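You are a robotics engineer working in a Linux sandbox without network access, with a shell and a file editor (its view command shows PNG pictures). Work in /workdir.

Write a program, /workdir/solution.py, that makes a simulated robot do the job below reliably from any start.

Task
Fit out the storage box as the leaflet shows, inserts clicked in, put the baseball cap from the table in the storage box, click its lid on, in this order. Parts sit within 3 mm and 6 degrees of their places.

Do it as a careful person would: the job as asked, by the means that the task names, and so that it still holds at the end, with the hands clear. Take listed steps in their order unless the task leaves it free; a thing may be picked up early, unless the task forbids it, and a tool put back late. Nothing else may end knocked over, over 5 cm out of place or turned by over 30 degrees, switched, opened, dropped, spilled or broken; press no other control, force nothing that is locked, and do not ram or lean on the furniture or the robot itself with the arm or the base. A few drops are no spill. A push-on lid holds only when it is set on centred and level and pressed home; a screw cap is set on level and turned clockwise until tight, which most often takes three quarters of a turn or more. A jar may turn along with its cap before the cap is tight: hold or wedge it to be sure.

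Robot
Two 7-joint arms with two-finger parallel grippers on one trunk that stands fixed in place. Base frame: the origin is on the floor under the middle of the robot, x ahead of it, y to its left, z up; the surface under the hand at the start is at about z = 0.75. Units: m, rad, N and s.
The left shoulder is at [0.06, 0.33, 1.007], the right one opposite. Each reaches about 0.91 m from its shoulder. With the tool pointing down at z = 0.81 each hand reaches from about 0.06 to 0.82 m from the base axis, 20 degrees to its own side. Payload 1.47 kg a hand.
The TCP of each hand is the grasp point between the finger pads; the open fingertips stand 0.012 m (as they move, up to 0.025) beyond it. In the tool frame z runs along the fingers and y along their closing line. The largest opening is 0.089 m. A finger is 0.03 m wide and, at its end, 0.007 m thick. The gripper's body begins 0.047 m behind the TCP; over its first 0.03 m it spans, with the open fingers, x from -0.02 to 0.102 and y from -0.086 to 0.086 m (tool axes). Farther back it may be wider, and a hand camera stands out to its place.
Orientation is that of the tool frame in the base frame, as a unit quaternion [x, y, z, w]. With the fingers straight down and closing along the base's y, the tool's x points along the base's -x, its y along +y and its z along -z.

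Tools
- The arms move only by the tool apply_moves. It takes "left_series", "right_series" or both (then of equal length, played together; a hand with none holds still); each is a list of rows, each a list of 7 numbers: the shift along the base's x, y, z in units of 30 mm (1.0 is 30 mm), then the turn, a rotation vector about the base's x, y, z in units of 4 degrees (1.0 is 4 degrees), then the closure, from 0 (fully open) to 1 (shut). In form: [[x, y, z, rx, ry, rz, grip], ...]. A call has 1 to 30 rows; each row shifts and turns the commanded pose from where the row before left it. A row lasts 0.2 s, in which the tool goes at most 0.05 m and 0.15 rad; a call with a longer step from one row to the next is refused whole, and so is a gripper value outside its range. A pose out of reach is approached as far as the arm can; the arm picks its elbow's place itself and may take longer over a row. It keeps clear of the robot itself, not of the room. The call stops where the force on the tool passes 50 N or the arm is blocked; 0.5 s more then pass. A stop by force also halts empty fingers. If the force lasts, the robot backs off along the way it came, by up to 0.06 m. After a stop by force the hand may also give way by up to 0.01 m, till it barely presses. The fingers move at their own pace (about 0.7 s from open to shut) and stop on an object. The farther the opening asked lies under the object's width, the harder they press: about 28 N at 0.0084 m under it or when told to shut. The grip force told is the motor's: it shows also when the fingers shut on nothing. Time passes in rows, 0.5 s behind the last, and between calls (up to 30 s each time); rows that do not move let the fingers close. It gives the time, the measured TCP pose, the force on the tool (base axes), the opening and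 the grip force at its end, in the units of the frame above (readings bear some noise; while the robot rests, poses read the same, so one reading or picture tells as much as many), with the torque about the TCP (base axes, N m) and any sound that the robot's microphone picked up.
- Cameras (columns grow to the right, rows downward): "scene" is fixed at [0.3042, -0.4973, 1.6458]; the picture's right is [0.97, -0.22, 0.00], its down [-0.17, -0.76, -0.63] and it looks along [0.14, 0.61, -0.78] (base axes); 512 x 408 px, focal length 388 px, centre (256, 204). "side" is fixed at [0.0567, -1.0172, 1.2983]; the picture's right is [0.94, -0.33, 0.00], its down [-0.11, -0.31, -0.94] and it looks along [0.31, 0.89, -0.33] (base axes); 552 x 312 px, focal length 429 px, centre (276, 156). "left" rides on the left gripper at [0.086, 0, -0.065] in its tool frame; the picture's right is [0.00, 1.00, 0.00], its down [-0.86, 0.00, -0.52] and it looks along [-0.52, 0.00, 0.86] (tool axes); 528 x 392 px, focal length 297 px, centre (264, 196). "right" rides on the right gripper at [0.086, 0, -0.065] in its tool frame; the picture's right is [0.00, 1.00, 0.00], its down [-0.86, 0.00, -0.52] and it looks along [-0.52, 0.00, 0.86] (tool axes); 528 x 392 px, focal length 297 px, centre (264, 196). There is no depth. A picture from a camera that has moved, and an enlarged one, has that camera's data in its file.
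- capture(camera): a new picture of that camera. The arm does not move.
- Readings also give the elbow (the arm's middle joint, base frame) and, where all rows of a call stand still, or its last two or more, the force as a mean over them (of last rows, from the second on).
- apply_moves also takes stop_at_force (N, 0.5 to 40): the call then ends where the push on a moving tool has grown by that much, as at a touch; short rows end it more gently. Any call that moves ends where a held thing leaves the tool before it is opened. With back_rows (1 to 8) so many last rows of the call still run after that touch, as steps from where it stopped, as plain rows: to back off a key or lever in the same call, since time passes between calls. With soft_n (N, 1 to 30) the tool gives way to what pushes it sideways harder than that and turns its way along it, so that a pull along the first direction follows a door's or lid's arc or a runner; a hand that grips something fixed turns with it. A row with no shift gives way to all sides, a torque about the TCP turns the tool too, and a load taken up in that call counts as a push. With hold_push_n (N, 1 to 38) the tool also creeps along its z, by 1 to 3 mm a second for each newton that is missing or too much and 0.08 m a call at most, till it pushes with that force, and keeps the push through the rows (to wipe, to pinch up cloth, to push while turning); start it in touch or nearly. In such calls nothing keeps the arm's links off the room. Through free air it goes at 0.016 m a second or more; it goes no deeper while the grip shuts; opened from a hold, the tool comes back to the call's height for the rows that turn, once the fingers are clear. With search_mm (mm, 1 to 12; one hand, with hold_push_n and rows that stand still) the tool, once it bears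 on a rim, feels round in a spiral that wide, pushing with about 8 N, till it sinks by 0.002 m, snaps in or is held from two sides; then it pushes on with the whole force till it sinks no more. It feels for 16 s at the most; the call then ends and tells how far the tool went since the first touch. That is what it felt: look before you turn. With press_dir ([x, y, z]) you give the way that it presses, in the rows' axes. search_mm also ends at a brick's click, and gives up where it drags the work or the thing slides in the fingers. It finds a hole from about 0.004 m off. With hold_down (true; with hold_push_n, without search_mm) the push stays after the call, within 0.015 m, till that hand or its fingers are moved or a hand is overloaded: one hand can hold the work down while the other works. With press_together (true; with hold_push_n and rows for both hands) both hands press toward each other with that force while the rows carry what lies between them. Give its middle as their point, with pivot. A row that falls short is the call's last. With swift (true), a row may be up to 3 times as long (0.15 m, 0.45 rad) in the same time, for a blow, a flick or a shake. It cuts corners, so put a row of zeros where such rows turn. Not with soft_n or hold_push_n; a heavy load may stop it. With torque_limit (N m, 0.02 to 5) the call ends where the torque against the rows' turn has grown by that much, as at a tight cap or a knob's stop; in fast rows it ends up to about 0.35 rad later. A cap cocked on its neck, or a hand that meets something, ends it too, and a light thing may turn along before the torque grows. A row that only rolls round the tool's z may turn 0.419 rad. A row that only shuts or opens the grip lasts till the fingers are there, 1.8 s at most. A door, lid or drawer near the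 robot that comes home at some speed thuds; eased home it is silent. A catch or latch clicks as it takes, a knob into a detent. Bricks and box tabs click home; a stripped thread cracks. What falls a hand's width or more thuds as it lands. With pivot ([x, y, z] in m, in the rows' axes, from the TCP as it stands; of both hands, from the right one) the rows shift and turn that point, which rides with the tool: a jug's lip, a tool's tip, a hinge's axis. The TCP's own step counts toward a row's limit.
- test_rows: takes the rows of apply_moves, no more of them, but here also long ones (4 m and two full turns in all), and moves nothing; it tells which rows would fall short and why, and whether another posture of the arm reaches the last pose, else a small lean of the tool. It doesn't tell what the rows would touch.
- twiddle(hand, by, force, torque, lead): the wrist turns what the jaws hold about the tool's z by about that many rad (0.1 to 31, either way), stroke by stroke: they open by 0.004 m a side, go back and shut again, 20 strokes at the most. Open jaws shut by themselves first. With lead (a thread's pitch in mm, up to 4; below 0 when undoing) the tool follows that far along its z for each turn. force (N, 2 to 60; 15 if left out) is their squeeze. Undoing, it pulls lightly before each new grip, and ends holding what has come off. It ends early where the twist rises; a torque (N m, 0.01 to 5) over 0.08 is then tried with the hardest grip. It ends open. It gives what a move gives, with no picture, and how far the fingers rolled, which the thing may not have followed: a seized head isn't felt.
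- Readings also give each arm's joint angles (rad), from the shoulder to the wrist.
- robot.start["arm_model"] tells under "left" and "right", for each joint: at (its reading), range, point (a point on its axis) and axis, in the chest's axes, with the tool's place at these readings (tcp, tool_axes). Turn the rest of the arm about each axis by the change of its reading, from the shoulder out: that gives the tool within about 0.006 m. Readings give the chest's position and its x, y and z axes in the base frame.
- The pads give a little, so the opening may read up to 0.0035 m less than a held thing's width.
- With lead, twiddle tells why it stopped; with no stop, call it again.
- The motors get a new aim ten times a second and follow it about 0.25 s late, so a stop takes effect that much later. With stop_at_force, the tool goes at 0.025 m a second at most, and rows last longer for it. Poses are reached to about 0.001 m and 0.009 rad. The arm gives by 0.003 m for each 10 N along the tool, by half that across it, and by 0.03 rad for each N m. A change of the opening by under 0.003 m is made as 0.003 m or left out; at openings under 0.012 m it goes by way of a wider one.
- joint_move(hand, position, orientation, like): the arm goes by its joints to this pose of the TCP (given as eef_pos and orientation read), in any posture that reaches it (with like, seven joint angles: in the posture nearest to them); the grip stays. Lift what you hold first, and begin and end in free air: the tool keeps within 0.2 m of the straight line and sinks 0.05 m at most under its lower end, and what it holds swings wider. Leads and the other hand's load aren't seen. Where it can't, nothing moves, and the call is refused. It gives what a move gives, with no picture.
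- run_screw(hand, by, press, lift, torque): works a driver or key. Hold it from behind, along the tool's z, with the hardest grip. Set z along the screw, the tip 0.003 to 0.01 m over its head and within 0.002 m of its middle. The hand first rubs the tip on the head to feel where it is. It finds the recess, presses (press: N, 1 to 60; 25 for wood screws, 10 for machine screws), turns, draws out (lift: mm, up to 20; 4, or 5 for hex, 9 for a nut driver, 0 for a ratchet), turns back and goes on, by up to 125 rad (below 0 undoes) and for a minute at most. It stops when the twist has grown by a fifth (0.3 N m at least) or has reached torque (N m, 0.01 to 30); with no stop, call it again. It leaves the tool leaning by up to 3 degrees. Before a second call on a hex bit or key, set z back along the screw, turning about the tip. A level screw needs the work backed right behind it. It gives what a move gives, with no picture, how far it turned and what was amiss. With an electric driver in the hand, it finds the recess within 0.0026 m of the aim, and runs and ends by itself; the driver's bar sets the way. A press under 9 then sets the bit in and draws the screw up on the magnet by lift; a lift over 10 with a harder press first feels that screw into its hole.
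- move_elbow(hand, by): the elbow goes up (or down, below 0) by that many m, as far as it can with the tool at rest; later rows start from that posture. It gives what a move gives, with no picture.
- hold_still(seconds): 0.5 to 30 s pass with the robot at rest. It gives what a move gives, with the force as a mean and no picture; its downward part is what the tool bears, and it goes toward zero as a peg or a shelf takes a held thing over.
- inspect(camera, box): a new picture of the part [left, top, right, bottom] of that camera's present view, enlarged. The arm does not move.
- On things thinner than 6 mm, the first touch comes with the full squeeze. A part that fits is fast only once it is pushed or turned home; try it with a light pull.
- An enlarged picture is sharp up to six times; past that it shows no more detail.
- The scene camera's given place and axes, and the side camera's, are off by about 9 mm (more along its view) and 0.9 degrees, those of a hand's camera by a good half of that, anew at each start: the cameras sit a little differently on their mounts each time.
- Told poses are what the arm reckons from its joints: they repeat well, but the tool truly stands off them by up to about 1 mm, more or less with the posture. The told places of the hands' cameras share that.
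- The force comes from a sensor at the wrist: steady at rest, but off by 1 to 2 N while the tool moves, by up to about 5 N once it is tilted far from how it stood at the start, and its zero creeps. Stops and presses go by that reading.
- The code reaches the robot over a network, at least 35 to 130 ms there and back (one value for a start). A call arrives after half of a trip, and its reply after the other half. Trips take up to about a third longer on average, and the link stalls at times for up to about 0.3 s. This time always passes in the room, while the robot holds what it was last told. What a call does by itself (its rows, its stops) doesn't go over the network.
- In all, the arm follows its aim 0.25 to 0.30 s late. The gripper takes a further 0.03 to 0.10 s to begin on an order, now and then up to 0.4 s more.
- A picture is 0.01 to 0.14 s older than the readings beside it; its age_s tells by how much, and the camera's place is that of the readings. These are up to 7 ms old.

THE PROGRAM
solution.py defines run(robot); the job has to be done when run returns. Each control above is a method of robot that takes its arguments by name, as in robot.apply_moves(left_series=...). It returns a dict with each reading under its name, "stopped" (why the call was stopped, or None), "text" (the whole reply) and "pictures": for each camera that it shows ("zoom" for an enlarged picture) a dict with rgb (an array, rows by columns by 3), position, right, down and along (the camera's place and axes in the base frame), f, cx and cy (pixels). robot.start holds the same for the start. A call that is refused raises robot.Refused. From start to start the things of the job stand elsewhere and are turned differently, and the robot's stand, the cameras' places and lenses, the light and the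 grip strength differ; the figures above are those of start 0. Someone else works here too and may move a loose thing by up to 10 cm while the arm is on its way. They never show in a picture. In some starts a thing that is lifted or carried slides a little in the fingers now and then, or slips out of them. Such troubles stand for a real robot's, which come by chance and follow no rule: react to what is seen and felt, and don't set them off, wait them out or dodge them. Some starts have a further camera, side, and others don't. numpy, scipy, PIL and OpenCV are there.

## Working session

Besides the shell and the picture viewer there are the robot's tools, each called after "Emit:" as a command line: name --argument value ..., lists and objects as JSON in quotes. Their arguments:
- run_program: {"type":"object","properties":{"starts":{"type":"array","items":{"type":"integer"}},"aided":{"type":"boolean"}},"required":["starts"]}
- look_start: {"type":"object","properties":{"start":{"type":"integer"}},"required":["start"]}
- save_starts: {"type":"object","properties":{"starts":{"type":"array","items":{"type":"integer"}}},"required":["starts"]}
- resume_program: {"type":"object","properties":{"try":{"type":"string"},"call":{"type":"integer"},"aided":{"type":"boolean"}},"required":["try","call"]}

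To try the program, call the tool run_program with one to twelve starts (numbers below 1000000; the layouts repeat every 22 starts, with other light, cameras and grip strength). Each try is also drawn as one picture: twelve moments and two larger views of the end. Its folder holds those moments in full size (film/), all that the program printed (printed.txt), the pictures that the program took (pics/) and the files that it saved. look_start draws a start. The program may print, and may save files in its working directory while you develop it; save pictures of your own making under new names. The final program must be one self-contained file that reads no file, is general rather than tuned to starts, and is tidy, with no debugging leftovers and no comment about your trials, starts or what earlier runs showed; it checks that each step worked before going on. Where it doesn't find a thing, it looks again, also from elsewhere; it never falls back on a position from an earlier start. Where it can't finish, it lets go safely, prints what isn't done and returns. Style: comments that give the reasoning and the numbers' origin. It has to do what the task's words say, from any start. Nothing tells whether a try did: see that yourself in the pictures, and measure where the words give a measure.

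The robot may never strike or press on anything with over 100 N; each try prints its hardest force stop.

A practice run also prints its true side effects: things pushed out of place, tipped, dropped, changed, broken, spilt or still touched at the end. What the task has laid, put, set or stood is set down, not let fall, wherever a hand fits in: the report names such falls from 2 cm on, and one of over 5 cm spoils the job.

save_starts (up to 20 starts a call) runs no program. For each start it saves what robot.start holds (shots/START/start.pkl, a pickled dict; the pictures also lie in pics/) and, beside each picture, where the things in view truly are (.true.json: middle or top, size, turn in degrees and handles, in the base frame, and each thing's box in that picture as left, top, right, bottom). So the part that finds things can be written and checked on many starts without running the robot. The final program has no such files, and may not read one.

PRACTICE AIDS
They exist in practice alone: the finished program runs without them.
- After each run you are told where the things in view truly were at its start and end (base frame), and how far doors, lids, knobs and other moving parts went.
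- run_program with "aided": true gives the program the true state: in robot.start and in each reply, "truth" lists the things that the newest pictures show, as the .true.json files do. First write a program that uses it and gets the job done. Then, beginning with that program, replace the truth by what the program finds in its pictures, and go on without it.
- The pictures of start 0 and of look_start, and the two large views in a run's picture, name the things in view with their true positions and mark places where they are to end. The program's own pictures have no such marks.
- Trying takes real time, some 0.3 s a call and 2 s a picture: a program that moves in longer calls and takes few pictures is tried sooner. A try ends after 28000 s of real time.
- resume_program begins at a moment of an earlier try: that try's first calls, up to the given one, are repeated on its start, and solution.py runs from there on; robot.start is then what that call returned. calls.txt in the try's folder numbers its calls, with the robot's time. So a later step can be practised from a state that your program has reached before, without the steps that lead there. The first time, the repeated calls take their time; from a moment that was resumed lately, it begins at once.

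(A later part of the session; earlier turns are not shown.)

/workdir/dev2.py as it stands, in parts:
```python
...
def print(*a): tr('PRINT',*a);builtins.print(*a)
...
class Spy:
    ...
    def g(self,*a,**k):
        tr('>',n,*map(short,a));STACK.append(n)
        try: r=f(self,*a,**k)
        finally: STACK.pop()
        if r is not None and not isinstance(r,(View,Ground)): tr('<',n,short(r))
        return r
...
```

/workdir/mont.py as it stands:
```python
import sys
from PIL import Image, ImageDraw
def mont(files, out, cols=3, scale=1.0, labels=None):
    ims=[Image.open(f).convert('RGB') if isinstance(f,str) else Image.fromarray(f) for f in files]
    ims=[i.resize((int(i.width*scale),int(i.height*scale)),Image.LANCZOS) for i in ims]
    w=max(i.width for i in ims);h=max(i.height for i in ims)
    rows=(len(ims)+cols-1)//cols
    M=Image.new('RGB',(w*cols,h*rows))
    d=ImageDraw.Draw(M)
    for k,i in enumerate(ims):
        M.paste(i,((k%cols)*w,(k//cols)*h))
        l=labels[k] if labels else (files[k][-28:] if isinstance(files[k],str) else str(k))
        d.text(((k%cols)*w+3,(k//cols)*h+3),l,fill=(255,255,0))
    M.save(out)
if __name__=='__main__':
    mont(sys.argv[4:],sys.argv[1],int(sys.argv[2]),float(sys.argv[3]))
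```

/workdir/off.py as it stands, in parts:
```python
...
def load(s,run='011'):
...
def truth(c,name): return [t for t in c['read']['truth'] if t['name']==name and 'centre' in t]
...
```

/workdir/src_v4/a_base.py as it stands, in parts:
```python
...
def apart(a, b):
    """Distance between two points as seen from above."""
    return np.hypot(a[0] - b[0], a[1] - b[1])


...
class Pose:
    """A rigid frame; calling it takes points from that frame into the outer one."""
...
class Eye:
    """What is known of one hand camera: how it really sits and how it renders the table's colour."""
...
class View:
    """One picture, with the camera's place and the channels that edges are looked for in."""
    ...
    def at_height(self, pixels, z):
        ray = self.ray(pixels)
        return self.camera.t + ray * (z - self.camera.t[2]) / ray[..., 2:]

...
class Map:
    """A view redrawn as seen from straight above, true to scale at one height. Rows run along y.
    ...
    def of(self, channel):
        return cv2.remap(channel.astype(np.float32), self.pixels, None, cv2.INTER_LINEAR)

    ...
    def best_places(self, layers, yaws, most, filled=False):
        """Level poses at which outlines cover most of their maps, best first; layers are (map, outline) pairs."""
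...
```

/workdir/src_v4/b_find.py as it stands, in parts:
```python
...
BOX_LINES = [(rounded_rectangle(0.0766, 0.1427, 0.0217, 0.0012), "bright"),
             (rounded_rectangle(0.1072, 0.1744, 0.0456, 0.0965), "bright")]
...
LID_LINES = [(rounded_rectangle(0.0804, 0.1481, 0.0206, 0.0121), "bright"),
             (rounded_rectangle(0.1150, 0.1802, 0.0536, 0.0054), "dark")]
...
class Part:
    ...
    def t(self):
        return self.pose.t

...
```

```bash
cd /workdir; sed -n 331,640p src/e_job.py
```

```text
            left.press(10 if kind is Rest else FIRM)       # the rest only sits on its pegs
        left.shift(0.03 * UP)
        if kind is not Rest and not left.snapped:
            self.loose.append(Part(kind, home * OVER, sure=kind is Capsule))
            raise Trouble(f"the {kind.name} doesn't click in this way up")
        self.seated.append((kind, seat))
        left.rise()
        left.open_to(OPEN_GAP)

    def check_inserts(self):
        """Look that all are still home, and fit again any that has been knocked out."""
        self.locate_box()
        view = self.left.look()
        for kind, seat in INSERTS:
            part = Part.fitted(kind, view, [self.at_seat(kind, seat)], [0.002] * 3 + [1] * 3, (3, 2, 2))
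            print("check", kind.name, part.share, part.t - self.at_seat(kind, seat).t, part.shows_in(view))
            if (kind, seat) in self.seated and part.share < 0.4 and not part.shows_in(view):
                self.seated.remove((kind, seat))
        for kind, seat in INSERTS:
            if (kind, seat) not in self.seated:
                self.insert(kind, seat)

    def centre_support(self):
        """The support can slide PLAY each way from the box's middle, more than the 3 mm allowed, and the clear
        walls can't be seen well enough to centre it. So it is held by a ring and pushed till the box slides
        along with it, and then drawn back by its play; first across the box, then along it."""
        left = self.left
        ring = Part(Ring, self.at_seat(Ring, RING_PEGS[0]))
        grip = Grip(ring, self.box.yaw + 90, 25, 0.003, 0.006, spare=0.010)
        tool = grip.tool.shifted(ring.t - Ring.middle * UP)
        left.open_to(grip.opening)
        self.reach_down(left, tool, self.ground(), 0.001)
        left.open_to(grip.width - SQUEEZE)
        if not left.gripping:
            raise Trouble("the fingers missed the ring")
        for way in self.box.R.T[:2]:
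            start = left.pose
            for distance in (2 * PLAY + 0.002, PLAY + 0.002):
                left.move(start.shifted(distance * way), 0.002, 0.0006)
        self.release(left, grip.opening)
        left.rise()
        left.open_to(OPEN_GAP)
        self.locate_box()

    # ----- the cap

    def put_cap(self):
        left = self.left
        self.locate_cap(self.likeliest(self.cap.t))
        facing = wrap(self.cap.yaw, 180)
        if apart(self.cap.pinch, self.box.t) < 0.12:          # the hand fits into the box only lengthwise
            facing = self.box.yaw + 90

        def pinching(R):
            return Pose(R, (self.cap.pinch - R @ [0, 0, tip_depth(0)]) * [1, 1, 0] + (TABLE + 0.024) * UP)

        R = next((R for R in (hand(facing, lean) for lean in (25, 35, 45, 10)) if left.reaches(pinching(R))), None)
        if R is None:
            raise Trouble("the cap is out of reach")
        left.open_to(0.06)
        self.reach_down(left, pinching(R).shifted(0.08 * UP), self.ground())
        again = find_cap(left.look(), self.on_table)
        if again is None or apart(again.pinch, self.cap.pinch) > 0.05:
            raise Trouble("the cap is no longer where it was")
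        self.cap.pinch = again.pinch
        tool = pinching(R)
        left.move(Pose(R, (*tool.t[:2], left.pose.t[2])), 0.005, guard=8)
        left.touch(left.pose.t[2] - tool.t[2] + 0.01)
        left.open_to(0)
        print("cap pinch", left.pose.t, left.gap, left.read("grasp_force"))
        if not left.gripping:
            raise Trouble("the fingers caught no cloth")

        def put_back():
            left.move(Pose(R, (*tool.t[:2], left.pose.t[2])), 0.012)
            left.move(tool.shifted(0.035 * UP), 0.012)
            self.release(left, 0.04)

        self.let_go = put_back
        # Pinched at the flower it hangs 155 mm. Its back lands first, and is left lying as the hand draws
        # the brim's way; that spreads it along the box.
        left.shift((TABLE + 0.29 - left.pose.t[2]) * UP, 0.012)
        back = 1 if abs(wrap(self.cap.yaw - facing)) < 90 else -1
        for y, z in ((0.04, 0.29), (0.04, 0.18), (0.008, 0.13), (-0.017, 0.10), (-0.017, 0.075)):
            left.move(Pose(hand(self.box.yaw + 90, 25), self.box((0, back * y, z))), 0.012)
        self.release(left, 0.04)
        left.rise()
        left.open_to(OPEN_GAP)
        view = self.look_at(self.box.t, 0.43, left)
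        self.track_support(view)
        cap = find_cap(view, self.on_table, TABLE + BOX_RIM)
        if cap:
            print("cap in box", np.abs(self.box.inverse()(cap.outline)[:, :2]).max(axis=0))
        if cap is None or (np.abs(self.box.inverse()(cap.outline)[:, :2]) > [0.109, 0.176]).any():
            raise Trouble("the cap is not all inside the box")

    # ----- the lid

    def drag_lid(self, point, by, gap=0.06):
        """Drag the lid with the fingertips on this point of its top. Spread, they keep it from turning."""
        left = self.left
        if self.fingertips_on(point, hand(left.azimuth(point), 15), gap) is None:
            raise Trouble("the lid is not felt where it should be")
        left.shift(-0.002 * UP)
        left.shift(by, 0.005, settle=1)
        left.shift(0.03 * UP)

    def bring_lid_to_edge(self):
        """Slide the lid till the corner to be pinched stands out. Gives its pose and the grip on it."""
        left = self.left
        near = self.box.t + [-0.05, 0.3, 0]
        for _ in range(6):
            lid = self.search("lid", lambda view: find_clear(view, LID_LINES, TABLE), near, 0.36, left)
            edge = find_table_edge(left.look(), lid)
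            if edge is None:
                raise Trouble("the table's edge is not seen beside the lid")
            # The table is known to be under the board, and under the lid where that lay at first.
            self.nearest_lid = self.nearest_lid or min(lid.t[0], self.board.t[0] - 0.1 + LID_SIZE[1])
            place, grip = plan_lid(left, lid, self.box, edge, self.nearest_lid)
            print("lid", lid.t, lid.yaw, edge, place.t - lid.t, 90 - bearing(grip.R[:, 2]))
            if abs(wrap(place.yaw - lid.yaw)) > 1:
                # Drawn at one end by a single point, it turns about the other.
                end = max(([0, y, LID_TOP] for y in (-0.11, 0.11)), key=lambda end: apart(lid(end), place(end)))
                self.drag_lid(lid(end), place(end) - lid(end), 0)
            elif apart(place.t, lid.t) > 0.004:
                # The fingertips stay on the side that has the table under it.
                by = place.t - lid.t
                self.drag_lid(lid.t + [0, -0.03, LID_TOP], by + 0.002 * unit(by))
            else:
                return lid, grip
            left.open_to(OPEN_GAP)
            near = place.t
        raise Trouble("the lid won't slide out over the table's edge")

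    def lay_lid(self):
        left = self.left
        lid, grip = self.bring_lid_to_edge()
        tool = lid * grip
        back = -(LID_PINCH + 0.015) * tool.R[:, 2]
        left.open_to(0.045)
        left.rise()
        left.repose(tool.shifted(back + 0.21 * UP), SIDEWAYS)

        def put_back():
            if left.gripping:
                left.rise(LID_CARRY)
                left.move(Pose(tool.R, (*tool.t[:2], LID_CARRY)), 0.015)
                left.move(tool, 0.008)
            self.leave_lid()

        self.let_go = put_back
        left.move(tool.shifted(back + 0.03 * UP), 0.012)
        left.move(tool.shifted(back), 0.005, 0.001, guard=8)
        # The fingers close to less than the lid's thickness once the skirt is behind the pad.
        for deeper in (0, 0.006):
            left.open_to(0.045)
            left.move(tool.shifted(deeper * tool.R[:, 2]), 0.005, 0.0015, guard=6)
            left.open_to(0)
            if 0.005 < left.gap < LID_TOP - 0.0012:
                break
        else:
            left.open_to(0.045)
            raise Trouble("the fingers have no deep hold on the lid")
        self.lid_lifted, left.snapped = True, False
        left.shift(0.03 * UP, 0.005)
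        left.shift([0, -0.03, LID_CARRY - left.pose.t[2]], 0.01)
        laid = self.box * LID_LAID * grip
        left.move(Pose(laid.R, (*laid.t[:2], LID_CARRY)), 0.015, 0.001)
        left.move(laid.shifted(0.07 * UP), 0.01)
        left.shift(laid.t - left.pose.t, 0.005, stop_at_force=6)
        left.open_to(0.055)
        left.move(laid.shifted(-0.006 * UP), 0.004, guard=6)
        self.leave_lid()

    def leave_lid(self):
        """Draw the open, level fingers off the lid, and turn the hand down again."""
        left, self.let_go = self.left, None
        left.open_to(max(0.045, left.gap))
        left.shift(-(LID_PINCH + 0.015) * left.pose.R[:, 2], 0.006)
        left.rise(TRAVEL + 0.07)
        left.travel(looking_at(self.box(LID_LAID.t * [0, 0.5, 0]), 0.45, 0))

    def lid_on_box(self, expected):
        """The lid's pose in the box's frame, or None if it is not seen lying there."""
        self.left.open_to(OPEN_GAP)
        for aside in (0, 0.05):
            view = self.look_at(self.box(expected.t / 2 + [aside, 0, 0]), 0.45, self.left)
            self.track_support(view, (0, -0.012, 0.012))
            lid = find_clear(view, LID_LINES, TABLE + LID_SEAT + 0.003, tilt=2)
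            if lid and apart(lid.t, self.box.t) < 0.15:
                return self.box.inverse() * lid
        return None

    def shove_lid(self, lid, by, along=0.0):
        """Move the lid on the box by a step along the box's x or y, pushing at a point that far along the skirt.
        Pushed 6 mm farther than it needs, the skirt meets the box and squares the lid."""
        left, way = self.left, unit(by)
        point = (self.box * lid)(-way * [*LID_SIZE[:2], 0] + along * np.abs(way[[1, 0, 2]]))
        way, distance = self.box.R @ way, np.linalg.norm(by) + 0.006
        # The shut fingers come down 8 mm outside the skirt, to 8 mm under it; their edge is 15.5 mm off their middle.
        tips = point - 0.0235 * way - 0.008 * UP
        hands = (turn(way, roll) @ hand(bearing(way) + flip) for roll in (0, 20, -20, 40, -40) for flip in (0, 180))
        tools = (Pose(R, tips - R @ [0, 0, tip_depth(0)]) for R in hands)
        tool = next((tool for tool in tools if left.reaches(tool) and left.reaches(tool.shifted(distance * way))), None)
        if tool is None:
            return self.drag_lid((self.box * lid)((0, 0, LID_TOP)), distance * way)
        left.open_to(0)
        left.travel(tool.shifted(0.045 * UP))
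        left.move(tool, 0.006, 0.0015, guard=6)
        # A step in the lid's underside catches on the rim 14 mm from home, and has to be lifted 2 mm. So the
        # fingers rub up and down as they push, by less than the skirt's 7 mm so that it can't pass over the rim.
        teeth = min(6, int(distance / 0.005))
        left.shift((distance + 0.008 - 0.005 * teeth) * way, 0.005)
        up, down = np.r_[0.002 * way + 0.0017 * UP, 0, 0, 0], np.r_[-0.0005 * way - 0.00255 * UP, 0, 0, 0]
        left.play(([up] * 3 + [down] * 2) * teeth)
        left.shift(-0.008 * way)
        left.shift(0.04 * UP)

    def press_lid(self):
        left, point = self.left, self.box((0, 0, LID_SEAT + LID_TOP + 0.003))
        if self.fingertips_on(point, hand(left.azimuth(point)), 0) is None:
            raise Trouble("the lid is not felt on the box")
        left.press(FIRM)
        left.shift(0.02 * UP)

    def close_lid(self):
        left = self.left
        lid = self.lid_on_box(LID_LAID) if self.lid_lifted else None
        if lid is None:
            self.lay_lid()
            lid = self.lid_on_box(LID_LAID) or LID_LAID
        for _ in range(8):
            # The end that is farther off to the side is seen to first, if the rim would catch there.
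            end = max((-0.1, 0.1), key=lambda y: abs(lid((0, y, 0))[0]))
            aside, ahead = lid((0, end, 0))[0], lid.t[1]
            print("lid on box", lid.t, lid.yaw, lid.R[2])
            if max(abs(aside), abs(ahead)) < 0.007:
                self.press_lid()
                if left.snapped:
                    left.rise(TRAVEL + 0.1)
                    return
            if abs(aside) > 0.010 or abs(aside) > max(0.006, abs(ahead)):
                self.shove_lid(lid, [-aside, 0, 0], end)
            elif abs(ahead) > 0.006:
                self.shove_lid(lid, [0, -ahead, 0])
            else:
                # The picture can't tell so small an offset, but the side whose skirt rides on the rim is 7 mm high.
                slope = lid.R[2, :2] * LID_SIZE[:2]
                self.shove_lid(lid, 0.003 * np.sign(lid.R[2]) * np.eye(3)[np.abs(slope).argmax()])
            lid = self.lid_on_box(Pose()) or Pose(None, LID_SEAT * UP)
        raise Trouble("the lid doesn't click")

    # ----- going through them

    def recover(self):
        """Set down what is held, and get the hand up and open."""
        arm, self.mishap = self.arm, self.arm.pose.t
        let_go, self.let_go = self.let_go, None
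        if let_go and (arm.gripping or abs(arm.pose.R[2, 2]) < 0.1):
            let_go()
            self.mishap = arm.pose.t
        arm.open_to(arm.gap + 0.006)
        arm.rise()
        arm.open_to(OPEN_GAP)

    def attempt(self, name, step):
        """Try a step till it works. Slips come by chance; any other trouble ends the tries if it comes thrice running."""
        troubles = []
        for _ in range(TRIES):
            try:
                step()
                return True
            except (Trouble, self.robot.Refused) as trouble:
                print(f"{name}: {trouble}")
                troubles.append(trouble)
            for _ in range(2):
                try:
                    self.recover()
                    break
                except (Trouble, self.robot.Refused) as trouble:
                    print(f"{name}, letting go: {trouble}")
            if [str(t) for t in troubles[-3:] if not isinstance(t, Slip)] == [str(troubles[-1])] * 3:
                break
        return False

    def steps(self):
        return [("looking over the table", self.survey),
                ("laying in the crown support", self.place_support),
                *((f"fitting a {kind.name}", partial(self.insert, kind, seat)) for kind, seat in INSERTS),
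                ("checking the inserts", self.check_inserts),
                ("centring the crown support", self.centre_support),
                ("putting in the cap", self.put_cap),
                ("clicking the lid on", self.close_lid)]


def run(robot):
    job = Job(robot)
    steps = job.steps()
    for k, (name, step) in enumerate(steps):
        if not job.attempt(name, step):
            print("Not done: " + "; ".join(name for name, _ in steps[k:]))
            return
    print("The box is fitted out, the cap is in it and the lid is clicked on.")
```

```bash
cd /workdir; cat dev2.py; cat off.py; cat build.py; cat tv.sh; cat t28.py
```

```text
# ======== development wrapper
import pickle,traceback,time,builtins
np.set_printoptions(precision=4,suppress=True,linewidth=200)
LIMIT=1500;LOG=[];TRACE=[];STATES={};STACK=[];N=[0];TRUTH={};T=[0.]
def tr(*a): TRACE.append('%4d %6.1f %s%s'%(N[0],T[0],'  '*len(STACK),' '.join(map(str,a))))
def print(*a): tr('PRINT',*a);builtins.print(*a)
def short(x):
    if isinstance(x,Pose): return 'P(%s yaw %.1f tilt %.1f)'%(x.t,x.yaw,x.tilt)
    if isinstance(x,Part): return '%s%s%.2f%s'%(x.kind.__name__,short(x.pose),x.share,' sure'*int(x.sure))
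    if isinstance(x,Cap): return 'Cap(%s pinch %s yaw %.0f)'%(x.t,x.pinch,x.yaw)
    if isinstance(x,Arm): return x.side
    if isinstance(x,Grip): return 'Grip(lean %s face %.0f open %.3f seats %s)'%(x.lean,facing_of(x.tool.R),x.opening,x.seats)
    if isinstance(x,type): return x.__name__
    if isinstance(x,(list,tuple)): return '['+' '.join(short(y) for y in x)+']'
    if isinstance(x,float): return '%.4f'%x
    if isinstance(x,(View,Ground,Job)) or callable(x): return '.'
    return str(x)
class Spy:
    def __init__(s,r): s.r=r;s.start=r.start;s.Refused=r.Refused
    def __getattr__(s,n):
        def f(**k):
            if T[0]>LIMIT: raise RuntimeError('dev time limit')
            N[0]+=1;a=getattr(s.r,n)(**k);T[0]=a.get('time_s',T[0])
            if n not in('capture','inspect','test_rows'):
                h=k.get('hand') or ('left' if 'left_series' in k else 'right');rows=k.get(h+'_series',[])
                o=[l[:160] for l in a['text'].split('\n') if l and not l.startswith(('left_','right_','left j','right j','chest','time','stopped'))]
                tr('.',h[0],n[:5],len(rows),np.array(a[h+'_eef_pos']),'F',np.round(a[h+'_ft_force'],1),'g',a[h+'_finger_gap'],a[h+'_grasp_force'],(a['stopped'] or '')[:110],o or '')
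            s.last=a;return a
        return f
def _picture(self):
    a=self.robot.capture(camera=self.side);c=dict(a['pictures'][self.side]);tt=[t for t in a.get('truth') or [] if 'centre' in t]
    LOG.append(dict(c,cam=self.side,tag='/'.join(STACK),call=N[0],read={'truth':tt},last={k:v for k,v in self.readings.items() if k not in('pictures','text','arm_model','truth')},eye=(self.eye.mount.R,self.eye.mount.t,self.eye.white)))
    ch=[]
    for t in tt:
        key=(t['name'],tuple(t['centre']),t.get('yaw'),t.get('tilt'))
        old=TRUTH.setdefault(t['name'],[])
        if not any(np.linalg.norm(np.subtract(o[1],key[1]))<.0016 and abs((o[2] or 0)-(key[2] or 0))<2 for o in old[-2:]): old.append(key);ch.append('%s %s y%s t%s'%(t['name'][-7:],t['centre'],t.get('yaw'),t.get('tilt',t.get('top_z'))))
    tr('PIC',len(LOG)-1,self.side,'; '.join(ch));return c
Arm.picture=_picture
def spy(cls,n):
    f=getattr(cls,n)
    def g(self,*a,**k):
        tr('>',n,*map(short,a));STACK.append(n)
        try: r=f(self,*a,**k)
        finally: STACK.pop()
        if r is not None and not isinstance(r,(View,Ground)): tr('<',n,short(r))
        return r
    setattr(cls,n,g)
for n,f in list(vars(Job).items()):
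    if callable(f) and n not in('__init__','attempt','steps','on_table','arm_near','use','ground','at_seat','note_support','likeliest'): spy(Job,n)
for n in('touch','press','repose'): spy(Arm,n)
def plain(x):
    if isinstance(x,Pose): return ('Pose',x.R.tolist(),x.t.tolist())
    if isinstance(x,Part): return ('Part',x.kind.__name__,plain(x.pose),bool(x.sure))
    if isinstance(x,Cap): return ('Cap',x.outline.tolist(),x.pinch.tolist(),float(x.yaw))
    if isinstance(x,Arm): return ('Arm',plain(x.eye.mount),x.eye.white.tolist(),x.closure)
    if isinstance(x,type): return ('kind',x.__name__)
    if isinstance(x,np.ndarray): return ('arr',x.tolist())
    if isinstance(x,(list,tuple)): return (type(x).__name__,[plain(y) for y in x])
    return ('v',float(x) if isinstance(x,np.floating) else x)
def rich(p,old=None):
    k=p[0]
    if k=='Pose': return Pose(*p[1:])
    if k=='Part': return Part(globals()[p[1]],rich(p[2]),sure=len(p)>3 and p[3])
    if k=='Cap': return Cap(np.array(p[1]),np.array(p[2]),p[3])
    if k=='Arm': old.eye.mount=rich(p[1]);old.eye.white=np.array(p[2]);old.closure=p[3];return old
    if k=='kind': return globals()[p[1]]
    if k=='arr': return np.array(p[1])
    if k in('list','tuple'): return getattr(builtins,k)(rich(y) for y in p[1])
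    return p[1]
RESUME=None
_run=run;_steps=Job.steps;_attempt=Job.attempt
def steps(self):
    s=_steps(self);self.k=0
    if RESUME:
        self.k,N[0],st=RESUME
        for n,p in st.items(): setattr(self,n,rich(p,getattr(self,n,None)))
    return s[self.k:]
def attempt(self,name,*a,**k):
    STATES[self.k]=(self.k,N[0],{n:plain(v) for n,v in vars(self).items() if n not in('robot','let_go','k','arm')});tr('==== step',self.k,name);self.k+=1
    return _attempt(self,name,*a,**k)
Job.steps=steps;Job.attempt=attempt
def run(robot):
    t0=time.process_time()
    try: _run(Spy(robot))
    except Exception: print(traceback.format_exc()[-900:])
    tr('cpu %.0f'%(time.process_time()-t0))
    open('trace.txt','w').write('\n'.join(TRACE)+'\n');pickle.dump(dict(log=LOG,states=STATES),open('log.pkl','wb'))
import pickle,glob,time
for f in sorted(glob.glob('/workdir/src/[a-e]_*.py')): exec(compile(open(f).read(),f,'exec'))
from mont import mont
np.set_printoptions(precision=2,suppress=True,linewidth=170)
S=(0,1,2,3,4,5,6,7,9,10,14)
_c={}
def load(s,run='011'):
    if (s,run) in _c: return _c[s,run]
    D=pickle.load(open(f'/workdir/runs/{run}_start{s}/log.pkl','rb'));E={}
    for h in('left','right'):
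        e=E[h]=Eye();ps=[c for c in D['log'] if c['cam']==h and c['f']<400 and c['last'][h+'_finger_gap']>.088]
        if not ps: continue
        e.ok=calibrate(e,ps[:3]);balance(e,ps[0])
    for c in D['log']: c['v']=View(c,E[c['cam']],c['last'][c['cam']+'_eef_pos'],c['last'][c['cam']+'_finger_gap'])
    D['E']=E;_c[s,run]=D
    return D
def truth(c,name): return [t for t in c['read']['truth'] if t['name']==name and 'centre' in t]
def draw(v,pts,k=2,col=(255,255,0),im=None):
    im=cv2.resize(v.rgb,None,fx=k,fy=k,interpolation=cv2.INTER_CUBIC).clip(0,255).astype('u1') if im is None else im
    for u in v.project(pts): cv2.circle(im,tuple(np.round((u+.5)*k-.5).astype(int).tolist()),1,col,-1)
    return im
def loadlog(run):
    D=pickle.load(open(f'/workdir/runs/{run}/log.pkl','rb'))['log']
    for c in D:
        last=[x for x in D if x['cam']==c['cam']][-1]['eye']
        e=Eye();e.mount=Pose(*last[:2]);e.white=last[2]
        c['v']=View(c,e,c['last'][c['cam']+'_eef_pos'],c['last'][c['cam']+'_finger_gap'])
    return D
# build.py            -> final; build.py dev [run step] [patch.py] -> with trace wrapper (resuming at that step of that run)
import sys,glob,pickle
s=''.join(open(f).read() for f in sorted(glob.glob('/workdir/src/*.py')))
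a=sys.argv[1:]
if a:
    for p in [x for x in a if x.endswith('.py')]: s+='\n'+open(p).read();a.remove(p)
    s+=open('/workdir/dev2.py').read()
if len(a)>1:
    st=pickle.load(open(glob.glob(f'/workdir/runs/{a[1]}*/log.pkl')[0],'rb'))['states'][int(a[2])]
    s+='\nRESUME=%r\n'%(st,);print('resume at call',st[1])
open('/workdir/solution.py','w').write(s)
compile(s,'solution.py','exec')
#!/bin/bash
# tv.sh RUN from to [all]: trace lines between calls
f=$(ls runs/$1*/trace.txt | head -1)
if [ -z "$4" ]; then awk -v a=$2 -v b=$3 '$1>=a && $1<=b' $f | grep -v -E '^ *[0-9]+ +[0-9.]+ +(\. |> (note_parts|look_at|search|track_support|in_hand|locate_)|< (note_parts|search|fetch))' | sed -E 's/ +/ /g' | cut -c1-${W:-170}
else awk -v a=$2 -v b=$3 '$1>=a && $1<=b' $f | sed -E 's/ +/ /g' | cut -c1-${W:-170}; fi
from off import *
import sys
for run in ['040_start32','040_start36','040_start38']:
    D=loadlog(run);n=0
    for k,c in enumerate(D):
        v=c['v'];l=truth(c,'box lid')
        if 'bring_lid' not in c['tag'] or not l or 'search' not in c['tag']: continue
        l=l[0]
        if apart(v.at_height(v.centre,.75),l['centre'])>.12: continue
        p,s,m=fit_pose([v],Pose.level(*l['centre'][:2],.75,l['yaw']),line_contours(LID_LINES),[.004,.004,.002,0,0,1.5],(3,2,2))
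        f=find_clear(v,LID_LINES,.75)
        print(run,k,'%.2f'%v.camera.t[2],(p.t-l['centre'])*1e3,'%.2f'%s,m,f and (f.t-l['centre'])[:2]*1e3)
        if n==0: cv2.imwrite(f'v/{run}.png',draw(v,p(LID_LINES[0][0][::6]),1)[...,::-1])
        n+=1
mont('v/a.png',3,1,[f'v/040_start{s}.png' for s in(32,36,38)]) if 0 else cv2.imwrite('v/a.png',np.hstack([cv2.imread(f'v/040_start{s}.png') for s in(32,36,38)]))
```

```bash
cd /workdir; sed -i 's/LID_LINES\[0\]\[0\]\[::6\]/LID_LINES[0][0][0][::6]/' t28.py; time python3 t28.py; nproc; free -g; cat t24.py; cat t25.py; diff src_v3/b_find.py src/b_find.py
```

```text
040_start32 52 1.12 [-0.78  2.4  -8.87] 0.89 276 None
040_start32 53 1.21 [-0.71  2.71 -9.19] 0.91 294 [-0.72  2.54]
040_start32 54 1.12 [-0.78  2.34 -9.06] 0.87 279 None
040_start32 55 1.18 [-0.79  2.42 -9.2 ] 0.79 244 None
040_start32 57 1.12 [-0.81  2.32 -8.95] 0.84 271 None
040_start32 65 1.12 [-0.71  2.23 -8.76] 0.89 276 None
040_start32 66 1.21 [-0.68  2.88 -9.12] 0.90 290 [-0.74  2.17]
040_start32 67 1.12 [-0.52  2.53 -8.83] 0.86 278 None
040_start32 68 1.18 [-0.85  2.52 -9.18] 0.80 247 None
040_start32 77 1.12 [-0.67  1.98 -8.64] 0.89 278 [-0.75  0.94]
040_start32 79 1.12 [-0.48  2.13 -8.94] 0.93 298 None
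040_start32 80 1.21 [-0.37  2.31 -9.74] 0.94 302 [-0.37  2.31]
040_start32 81 1.12 [-0.68  2.03 -8.92] 0.92 297 None
040_start32 82 1.18 [-0.56  2.05 -9.44] 0.92 297 [-0.47  0.24]
040_start32 83 1.12 [-0.67  2.09 -9.1 ] 0.92 297 None
040_start36 54 1.10 [-0.95  1.71 -8.68] 0.93 291 [-0.95  1.72]
040_start36 56 1.10 [-0.88  1.17 -7.81] 0.86 276 None
040_start36 57 1.19 [-1.18  1.22 -8.55] 0.90 289 [-1.18  1.29]
040_start36 58 1.10 [-1.04  0.98 -8.22] 0.83 268 None
040_start36 59 1.16 [-0.98  0.81 -8.65] 0.80 258 [-0.98  0.81]
040_start36 60 1.10 [-1.02  0.87 -8.01] 0.81 261 None
040_start36 69 1.10 [-1.15  1.35 -8.23] 0.85 257 [-1.15  1.36]
040_start36 70 1.10 [-0.96  0.94 -8.04] 0.84 272 None
040_start36 71 1.19 [-1.2   1.41 -8.32] 0.86 277 [-1.2   1.41]
040_start36 72 1.10 [-1.03  0.94 -8.08] 0.87 279 None
040_start36 73 1.16 [-1.14  0.67 -8.57] 0.80 259 None
040_start36 82 1.10 [-1.03  1.11 -8.49] 0.87 258 [-1.03  1.15]
040_start36 83 1.10 [-1.    1.2  -8.35] 0.84 269 None
040_start36 84 1.19 [-1.47  1.6  -8.5 ] 0.87 279 [-1.47  1.6 ]
040_start36 85 1.10 [-1.11  1.02 -8.03] 0.85 273 [-1.11  1.02]
040_start38 57 1.11 [-0.34  1.76 -8.53] 0.85 274 [-0.37  1.35]
040_start38 58 1.11 [ 0.09  1.56 -8.46] 0.85 275 [0.09 1.1 ]
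040_start38 60 1.11 [-0.01  1.04 -8.36] 0.83 266 None
040_start38 61 1.20 [ 0.18  0.94 -8.93] 0.92 295 [0.18 0.94]
040_start38 62 1.11 [ 0.16  1.08 -8.54] 0.87 281 None
040_start38 64 1.11 [-0.12  1.22 -8.37] 0.85 273 None
040_start38 73 1.11 [-0.12  1.36 -8.51] 0.90 255 [-0.12  1.36]
040_start38 74 1.11 [ 0.1   1.1  -8.24] 0.85 274 None
040_start38 75 1.20 [ 0.02  1.04 -8.8 ] 0.88 272 [0.02 1.04]
040_start38 76 1.11 [-0.03  0.97 -8.36] 0.84 271 [-0.03  0.97]
2
               total        used        free      shared  buff/cache   available
Mem:               3           0           3           0           0           3
Swap:              0           0           0
from off import *
def layers_of(view,lines,z,blur):
    log = np.log(view.grey + 10)
    fine, coarse = cv2.GaussianBlur(log, (0, 0), 0.9), cv2.GaussianBlur(log, (0, 0), 2.5)
    step = np.hypot(cv2.Sobel(coarse, -1, 1, 0), cv2.Sobel(coarse, -1, 0, 1)) / 8 > 0.02
    ridges = np.clip(fine - coarse, -0.012, 0.012) * view.free * (1 - cv2.dilate(step.astype(np.uint8), np.ones((5, 5))))
    layers = []
    for (points, _), kind in lines:
        r=ridges if kind == "bright" else -ridges
        if blur==1: r=cv2.dilate(r,np.ones((3,3)))
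        if blur==2: r=np.maximum(r,0)
        if blur==3: r=cv2.dilate(np.maximum(r-.002,0),np.ones((2,2)))
        if blur==4: r=np.abs(r)
        chart = Map(view, z + points[0, 2], 0.002)
        layers.append((chart.of(r), points))
    return chart,layers
tot={}
for run in ['022_start0','023_start0','025_start1','025_start2','025_start5','025_start9','028_start9','035_start9','037_start0','037_start1','037_start2','037_start3','038_start0','039_start0']:
    D=loadlog(run);seen=set()
    for k,c in enumerate(D):
        v=c['v']
        if c['cam']!='left' or v.camera.R[2,2]>-.8 or v.camera.t[2]<1.05: continue
        for name,lines in(('box lid',LID_LINES),('storage box',BOX_LINES)):
            l=truth(c,name)
            if not l or 'yaw' not in l[0]: continue
            l=l[0];on=name=='box lid' and l['centre'][2]>.8
            if name=='storage box' and ('place_supp' in c['tag'] and 'locate_box' not in c['tag'] or 'survey' not in c['tag']): continue
            z=.846 if on else .75
            if apart(v.at_height(v.centre,z),l['centre'])>.12 or (name,tuple(l['centre'])) in seen and not run.startswith('039'): continue
            seen.add((name,tuple(l['centre'])))
            out=[]
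            for blur,st,nl in ((0,2,2),(0,1,2),(0,1,1),(1,2,2),(1,2,1),(2,1,2),(2,1,1),(4,1,2)):
                chart,L=layers_of(v,lines,z,blur)
                G=chart.best_places(L[:nl],np.arange(76,106,st),10)
                r=next((i for i,g in enumerate(G) if apart(g.t,l['centre'])<.008),-1);out.append(r)
            print(run,k,name,'on' if on else '',l.get('tilt'),out,flush=True)
from off import *
def layers_of(view,lines,z,blur):
    log = np.log(view.grey + 10)
    fine, coarse = cv2.GaussianBlur(log, (0, 0), 0.9), cv2.GaussianBlur(log, (0, 0), 2.5)
    step = np.hypot(cv2.Sobel(coarse, -1, 1, 0), cv2.Sobel(coarse, -1, 0, 1)) / 8 > 0.02
    ridges = np.clip(fine - coarse, -0.012, 0.012) * view.free * (1 - cv2.dilate(step.astype(np.uint8), np.ones((5, 5))))
    layers = []
    for (points, _), kind in lines:
        r=ridges if kind == "bright" else -ridges
        if blur==1: r=cv2.dilate(r,np.ones((3,3)))
        if blur==2: r=np.maximum(r,0)
        if blur==3: r=cv2.dilate(np.maximum(r-.002,0),np.ones((2,2)))
        if blur==4: r=np.abs(r)
        chart = Map(view, z + points[0, 2], 0.002)
        layers.append((chart.of(r), points))
    return chart,layers
tot={}
for run in ['022_start0','023_start0','025_start1','025_start2','025_start5','025_start9','028_start9','035_start9','037_start0','037_start1','037_start2','037_start3','038_start0','039_start0']:
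    D=loadlog(run);seen=set()
    for k,c in enumerate(D):
        v=c['v']
        if c['cam']!='left' or v.camera.R[2,2]>-.8 or v.camera.t[2]<1.05: continue
        for name,lines in(('box lid',LID_LINES),('storage box',BOX_LINES)):
            l=truth(c,name)
            if not l or 'yaw' not in l[0]: continue
            l=l[0];on=name=='box lid' and l['centre'][2]>.8
            if name=='storage box' and ('place_supp' in c['tag'] and 'locate_box' not in c['tag'] or 'survey' not in c['tag']): continue
            z=.846 if on else .75
            if apart(v.at_height(v.centre,z),l['centre'])>.12 or (name,tuple(l['centre'])) in seen and not run.startswith('039'): continue
            seen.add((name,tuple(l['centre'])))
            t=time.time();p=find_clear(v,lines,z,2 if on else 0)
            e=None if p is None else np.r_[(p.t-l['centre'])[:2]*1e3,wrap(p.yaw-l['yaw'],180),p.tilt]
            if on or e is None or np.abs(e).max()>1.5: print(run,k,name,'on' if on else '',l.get('tilt'),e,'%.1fs'%(time.time()-t),flush=True)
126,127c126,128
< def find_clear(view, lines, z, yaws=range(0, 180, 2)):
<     """The pose of the box or the lid, lying level with its underside at z, by its lines; or None."""
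---
> def find_clear(view, lines, z, tilt=0):
>     """The pose of the box or the lid by its lines, or None. Its underside is at z, and level unless a
>     tilt (degrees) is allowed for."""
132,145c133,148
<     ridges = np.clip(fine - coarse, -0.012, 0.012) * view.free * (1 - cv2.dilate(step.astype(np.uint8), np.ones((5, 5))))
<     layers = []
<     for (points, _), kind in lines:
<         chart = Map(view, z + points[0, 2], 0.002)
<         layers.append((chart.of(ridges if kind == "bright" else -ridges), points))
<     fits = [fit_pose([view], Pose.level(*guess.t[:2], z, guess.yaw), line_contours(lines),
<                      [0.004, 0.004, 0.002, 0, 0, 1.5], (3, 2, 2)) for guess in chart.best_places(layers, yaws, 8)]
<     # Grain alone makes a third of the points agree, the other clear thing or one of two lines up to a half.
<     fits = [fit for fit in fits if fit[1] > 0.62 and fit[2] > 140]
<     if not fits:
<         return None
<     pose = max(fits, key=lambda fit: fit[1])[0]
<     # Both are the same either way round: their y is taken as the end that points away from the robot.
<     return Pose.level(*pose.t[:2], z, wrap(pose.yaw + 90, 180) - 90)
---
>     ridges = np.minimum(np.abs(fine - coarse), 0.012) * view.free * (1 - cv2.dilate(step.astype(np.uint8), np.ones((5, 5))))
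>     charts = [Map(view, z + points[0, 2], 0.002) for (points, _), _ in lines]
>     layers = [(chart.of(ridges), points) for chart, ((points, _), _) in zip(charts, lines)]
>     # To save time, the turns that point away from the robot are tried before the others.
>     for yaws in (range(75, 106), range(106, 255)):
>         fits = [fit_pose([view], Pose.level(*guess.t[:2], z, guess.yaw), line_contours(lines),
>                          [0.004, 0.004, 0.002, tilt, tilt, 1.5], (5, 3, 2, 2) if tilt else (3, 2, 2))
>                 for guess in charts[0].best_places(layers, yaws, 8)]
>         # Grain alone makes a third of the points agree, the other clear thing or one of two lines up to 0.58.
>         fits = [fit for fit in fits if fit[1] > 0.62 and fit[2] > 140]
>         if fits:
>             pose = max(fits, key=lambda fit: fit[1])[0]
>             # Both are the same either way round: their y is taken as the end that points away from the robot.
>             pose = pose * Pose.level(0, 0, 0, 180 * (pose.R[0, 1] < 0))
>             return pose if tilt else Pose.level(*pose.t[:2], z, pose.yaw)
>     return None
real	1m43.719s
user	1m41.226s
sys	0m2.183s
```

View /workdir/v/a.png

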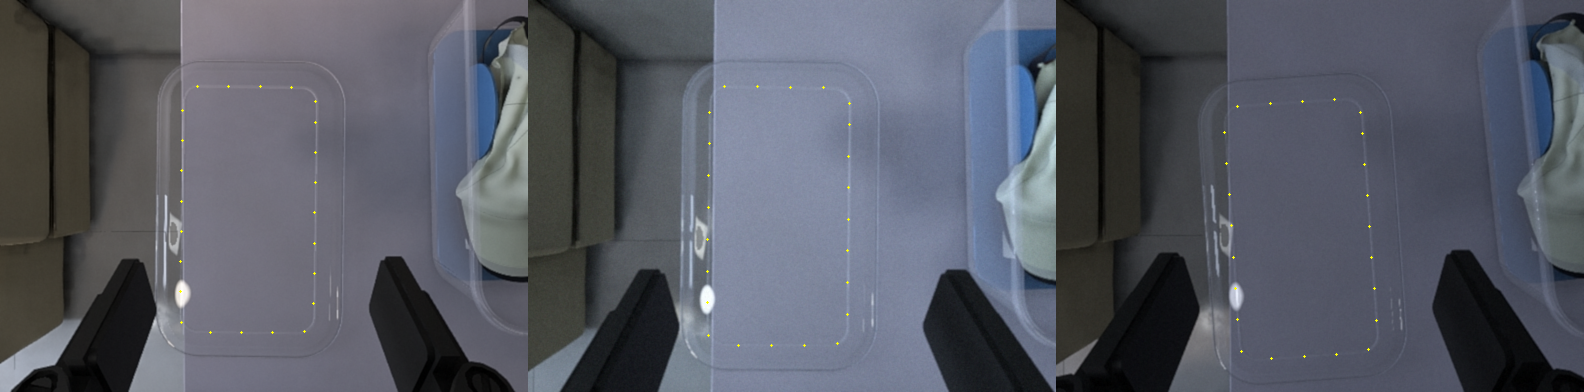

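```bash
cd /workdir; cat > t29.py <<'E'
# collect box / lid views for offline tests
from off import *
import os
out=[]
runs=['025_start1','025_start2','025_start5','025_start9','028_start9','035_start9','037_start0','037_start1','037_start2','037_start3','039_start0']+sorted(os.path.basename(p) for p in glob.glob('runs/040_*'))
for run in runs:
    D=pickle.load(open(f'/workdir/runs/{run}/log.pkl','rb'))['log'];seen={}
    last=[x for x in D if x['cam']=='left'][-1]['eye']
    for k,c in enumerate(D):
        if c['cam']!='left': continue
        e=Eye();e.mount=Pose(*last[:2]);e.white=last[2]
        v=View(c,e,c['last']['left_eef_pos'],c['last']['left_finger_gap'])
        if v.camera.R[2,2]>-.8 or v.camera.t[2]<1.05: continue
        for name in('box lid','storage box'):
            l=truth(c,name)
            if not l or 'yaw' not in l[0]: continue
            l=l[0];on=name=='box lid' and l['centre'][2]>.8
            if name=='storage box' and ('place_supp' in c['tag'] and 'locate_box' not in c['tag'] or 'survey' not in c['tag']): continue
            z=.846 if on else .75
            key=(name,tuple(np.round(l['centre'],2)),round(v.camera.t[2],2))
            if apart(v.at_height(v.centre,z),l['centre'])>.12 or key in seen: continue
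            seen[key]=1
            out.append(dict(run=run,k=k,name=name,on=on,z=z,l=l,pic={n:c[n] for n in('rgb','right','down','along','f','cx','cy')},eye=last,tcp=c['last']['left_eef_pos'],gap=c['last']['left_finger_gap']))
pickle.dump(out,open('clear.pkl','wb'));print(len(out),sum(o['on'] for o in out),sum(o['name']=='storage box' for o in out))
E
time python3 t29.py
```

```text
107 30 34
real	0m14.161s
user	0m12.447s
sys	0m0.932s
```

```bash
cd /workdir; cat > t30.py <<'E'
from off import *
import sys
def items():
    for o in pickle.load(open('clear.pkl','rb')):
        e=Eye();e.mount=Pose(*o['eye'][:2]);e.white=o['eye'][2]
        yield o,View(o['pic'],e,o['tcp'],o['gap']),(LID_LINES if o['name']=='box lid' else BOX_LINES)
def layers_of(view,lines,z,mode):
    log = np.log(view.grey + 10)
    fine, coarse = cv2.GaussianBlur(log, (0, 0), 0.9), cv2.GaussianBlur(log, (0, 0), 2.5)
    step = np.hypot(cv2.Sobel(coarse, -1, 1, 0), cv2.Sobel(coarse, -1, 0, 1)) / 8 > 0.02
    ok=view.free * (1 - cv2.dilate(step.astype(np.uint8), np.ones((5, 5))))
    ridges = np.clip(fine - coarse, -0.012, 0.012) * ok
    layers = []
    for (points, _), kind in lines:
        r=ridges if kind == "bright" else -ridges
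        if mode==1: r=np.abs(r)
        if mode==2: r=np.abs(r);r=r-cv2.GaussianBlur(r,(0,0),6)
        if mode==3: r=np.abs(r);r=r-cv2.GaussianBlur(r,(0,0),10)
        if mode==4: r=np.maximum(r,0);r=r-cv2.GaussianBlur(r,(0,0),6)
        if mode==5: r=np.abs(r)+.5*r;r=r-cv2.GaussianBlur(r,(0,0),6)
        if mode==6: r=np.minimum(np.abs(r),.007);r=r-cv2.GaussianBlur(r,(0,0),6)
        chart = Map(view, z + points[0, 2], 0.002)
        layers.append((chart.of(r), points))
    return chart,layers
if __name__=='__main__':
    R=[]
    for o,v,lines in items():
        out=[]
        for mode in range(7):
            chart,L=layers_of(v,lines,o['z'],mode)
            G=chart.best_places(L,np.arange(76,106,1),10)
            out.append(next((i for i,g in enumerate(G) if apart(g.t,o['l']['centre'])<.008),99))
        R.append(out)
        if max(out[2:])>0: print(o['run'],o['k'],o['name'],'on'*o['on'],o['l'].get('tilt'),out,flush=True)
    R=np.array(R);print((R==0).sum(0),(R<8).sum(0),len(R))
E
time python3 t30.py
```

```text
040_start26 78 box lid on 0 [1, 0, 0, 0, 0, 0, 1]
040_start30 67 box lid  0 [0, 0, 0, 0, 0, 0, 3]
040_start30 71 box lid on 2 [1, 1, 0, 0, 0, 0, 2]
040_start32 80 box lid  0 [0, 0, 0, 0, 0, 0, 1]
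040_start32 82 box lid  0 [0, 0, 0, 0, 0, 0, 1]
040_start36 54 box lid  0 [0, 0, 0, 0, 0, 0, 99]
040_start36 56 box lid  0 [0, 0, 0, 0, 0, 0, 1]
040_start36 57 box lid  0 [0, 0, 0, 0, 0, 0, 1]
040_start38 78 box lid on 3 [0, 1, 0, 0, 0, 0, 4]
040_start38 79 box lid on 1 [1, 0, 0, 0, 0, 0, 1]
040_start40 4 storage box  0 [0, 0, 0, 0, 0, 0, 1]
040_start40 63 box lid  0 [0, 0, 0, 0, 0, 0, 1]
040_start40 65 box lid  0 [0, 0, 0, 0, 0, 0, 8]
040_start40 66 box lid  0 [0, 0, 0, 0, 0, 0, 99]
040_start40 69 box lid  0 [0, 0, 99, 9, 0, 0, 99]
040_start40 71 box lid on 3 [0, 99, 99, 1, 0, 0, 99]
040_start40 72 box lid on 2 [1, 1, 1, 1, 1, 1, 1]
040_start40 73 box lid on 0 [0, 1, 1, 1, 0, 0, 2]
040_start42 3 storage box  0 [0, 0, 0, 0, 0, 0, 5]
040_start42 50 box lid on 1 [0, 0, 0, 0, 0, 0, 1]
[ 91 101 103 103 106 106  87] [106 106 105 106 107 107 102] 107
real	7m33.465s
user	7m28.226s
sys	0m3.245s
```

```bash
cd /workdir; W=200 ./tv.sh 040_start43 0 200 | head -70; cat runs/040_start43/printed.txt
```

```text
 0 0.0 ==== step 0 looking over the table
 0 0.0 > survey
 0 0.0 > repose P([0.42 0.55 1.02] yaw 30.0 tilt 160.0)
 2 4.9 > repose P([ 0.3797 -0.36 1.0697] yaw 0.0 tilt 148.8)
 5 9.3 PIC 0 right age box [0.663, 0.408, 0.8] y-88.0 t0; support [0.557, 0.102, 0.779] y45.0 t0; im rest [0.359, -0.224, 0.765] y-86.0 t22; ar ring [0.365, -0.122, 0.764] y54.0 t21; capsule [0.544, -
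 5 9.3 > repose P([ 0.4097 -0.12 1.0697] yaw 0.0 tilt 148.8)
 8 12.2 PIC 1 right e board [0.476, 0.013, 0.754] y-92.0 t0
 8 12.2 > repose P([ 0.36 -0.58 1.02] yaw -40.0 tilt 160.0)
 10 16.8 > repose P([0.4597 0. 1.0697] yaw 0.0 tilt 148.8)
 13 20.0 PIC 2 left er roll [0.622, -0.707, 0.776] yNone tNone; roller [0.615, -0.758, 0.776] y82.0 t0
 13 20.0 > repose P([0.5397 0.3 1.0697] yaw 0.0 tilt 148.8)
 16 23.1 PIC 3 left 
 16 23.1 > repose P([0.6219 0.4092 1.0297] yaw 0.0 tilt 148.8)
 19 28.1 PIC 4 left leaflet [0.971, 0.403, 0.883] y-90.0 t0
 19 28.1 > repose P([0.681 0.1491 1.0097] yaw 0.0 tilt 148.8)
 22 33.0 PIC 5 left 
 22 33.0 ==== step 1 laying in the crown support
 22 33.0 > place_support
 22 33.0 > fetch Support
 22 33.0 > seek Support
 22 33.0 > repose P([0.5156 0.1005 1.0097] yaw 0.0 tilt 148.8)
 25 36.9 PIC 6 left 
 25 36.9 < locate_support SupportP([0.556 0.1023 0.7559] yaw 45.2 tilt 0.6)0.00
 25 36.9 < seek SupportP([0.556 0.1023 0.7559] yaw 45.2 tilt 0.6)0.00
 25 36.9 > pick left SupportP([0.556 0.1023 0.7559] yaw 45.2 tilt 0.6)0.00 Grip(lean 0 face 90 open 0.020 seats True) .
 26 38.8 > reach_down left P([0.5593 0.1624 0.8506] yaw 135.2 tilt 180.0) .
 26 38.8 > repose P([0.5593 0.1624 0.96 ] yaw 135.2 tilt 180.0)
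 29 44.3 PIC 7 left 
 36 54.8 < pick P([-0.04 -0.045 0.0426] yaw 90.0 tilt 180.0)
 36 54.8 > carry left Support P([-0.04 -0.045 0.0426] yaw 90.0 tilt 180.0) P([0.703 0.3655 0.9106] yaw 1.8 tilt 180.0) .
 40 61.0 PIC 8 left support [0.662, 0.408, 0.892] y-88.0 t0; all cap [0.753, 0.157, 0.763] yNone t0.79
 40 61.0 < in_hand P([-0.0401 -0.0438 0.044 ] yaw 89.8 tilt 179.8)
 44 68.9 > touch 0.0300
 47 74.5 < touch True
 47 74.5 > release left 0.0110
 51 80.7 > repose P([0.6212 0.4092 1.0097] yaw 0.0 tilt 148.8)
 54 83.7 PIC 9 left support [0.663, 0.409, 0.774] y-88.0 t0
 54 83.7 < locate_support SupportP([0.6627 0.4081 0.7506] yaw -88.3 tilt 0.3)0.00
 54 83.7 > repose P([0.6953 0.1449 1.0097] yaw 0.0 tilt 148.8)
 57 86.6 PIC 10 left 
 57 86.6 ==== step 2 fitting a brim rest
 57 86.6 > insert Rest [0 -0.0980]
 57 86.6 > fetch Rest
 57 86.6 > seek Rest
 57 86.6 > repose P([0.4355 0.0131 0.96 ] yaw 0.0 tilt 148.8)
 60 91.1 PIC 11 left 
 62 93.5 PIC 12 left 
 64 95.0 PIC 13 left 
 64 95.0 > repose P([ 0.4097 -0.12 1.0697] yaw 0.0 tilt 148.8)
 67 99.0 PIC 14 left 
 67 99.0 > repose P([0.2797 0.15 1.0697] yaw 0.0 tilt 148.8)
 70 102.4 PIC 15 left 
 70 102.4 > repose P([0.6797 0.05 1.0697] yaw 0.0 tilt 148.8)
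 73 106.2 PIC 16 left 
 73 106.2 > repose P([0.5397 0.3 1.0697] yaw 0.0 tilt 148.8)
 76 109.2 PIC 17 left 
 76 109.2 > repose P([ 0.5783 -0.25 1.0484] yaw 0.0 tilt 133.9)
 79 112.9 PIC 18 left 
 79 112.9 > repose P([0.42 0.55 1.02] yaw 30.0 tilt 160.0)
 81 117.7 > repose P([ 0.3797 -0.36 1.0697] yaw 0.0 tilt 148.8)
 84 120.8 PIC 19 right 
 84 120.8 > repose P([ 0.3097 -0.55 1.0697] yaw 0.0 tilt 148.8)
 87 124.1 PIC 20 right 
 87 124.1 > repose P([ 0.36 -0.58 1.02] yaw -40.0 tilt 160.0)
 89 127.4 > repose P([0.4597 0.62 1.0697] yaw 0.0 tilt 148.8)
 92 131.0 PIC 21 left 
 92 131.0 PRINT fitting a brim rest: the brim rest is nowhere to be seen
 92 131.0 > recover
 94 132.8 > insert Rest [0 -0.0980]
 94 132.8 > fetch Rest
fitting a brim rest: the brim rest is nowhere to be seen
fitting a brim rest: the brim rest is nowhere to be seen
fitting a brim rest: the brim rest is nowhere to be seen
Not done: fitting a brim rest; fitting a cedar ring; fitting a cedar ring; fitting a drying capsule; fitting a drying capsule; checking the inserts; centring the crown support; putting in the cap; clicking the lid on
```

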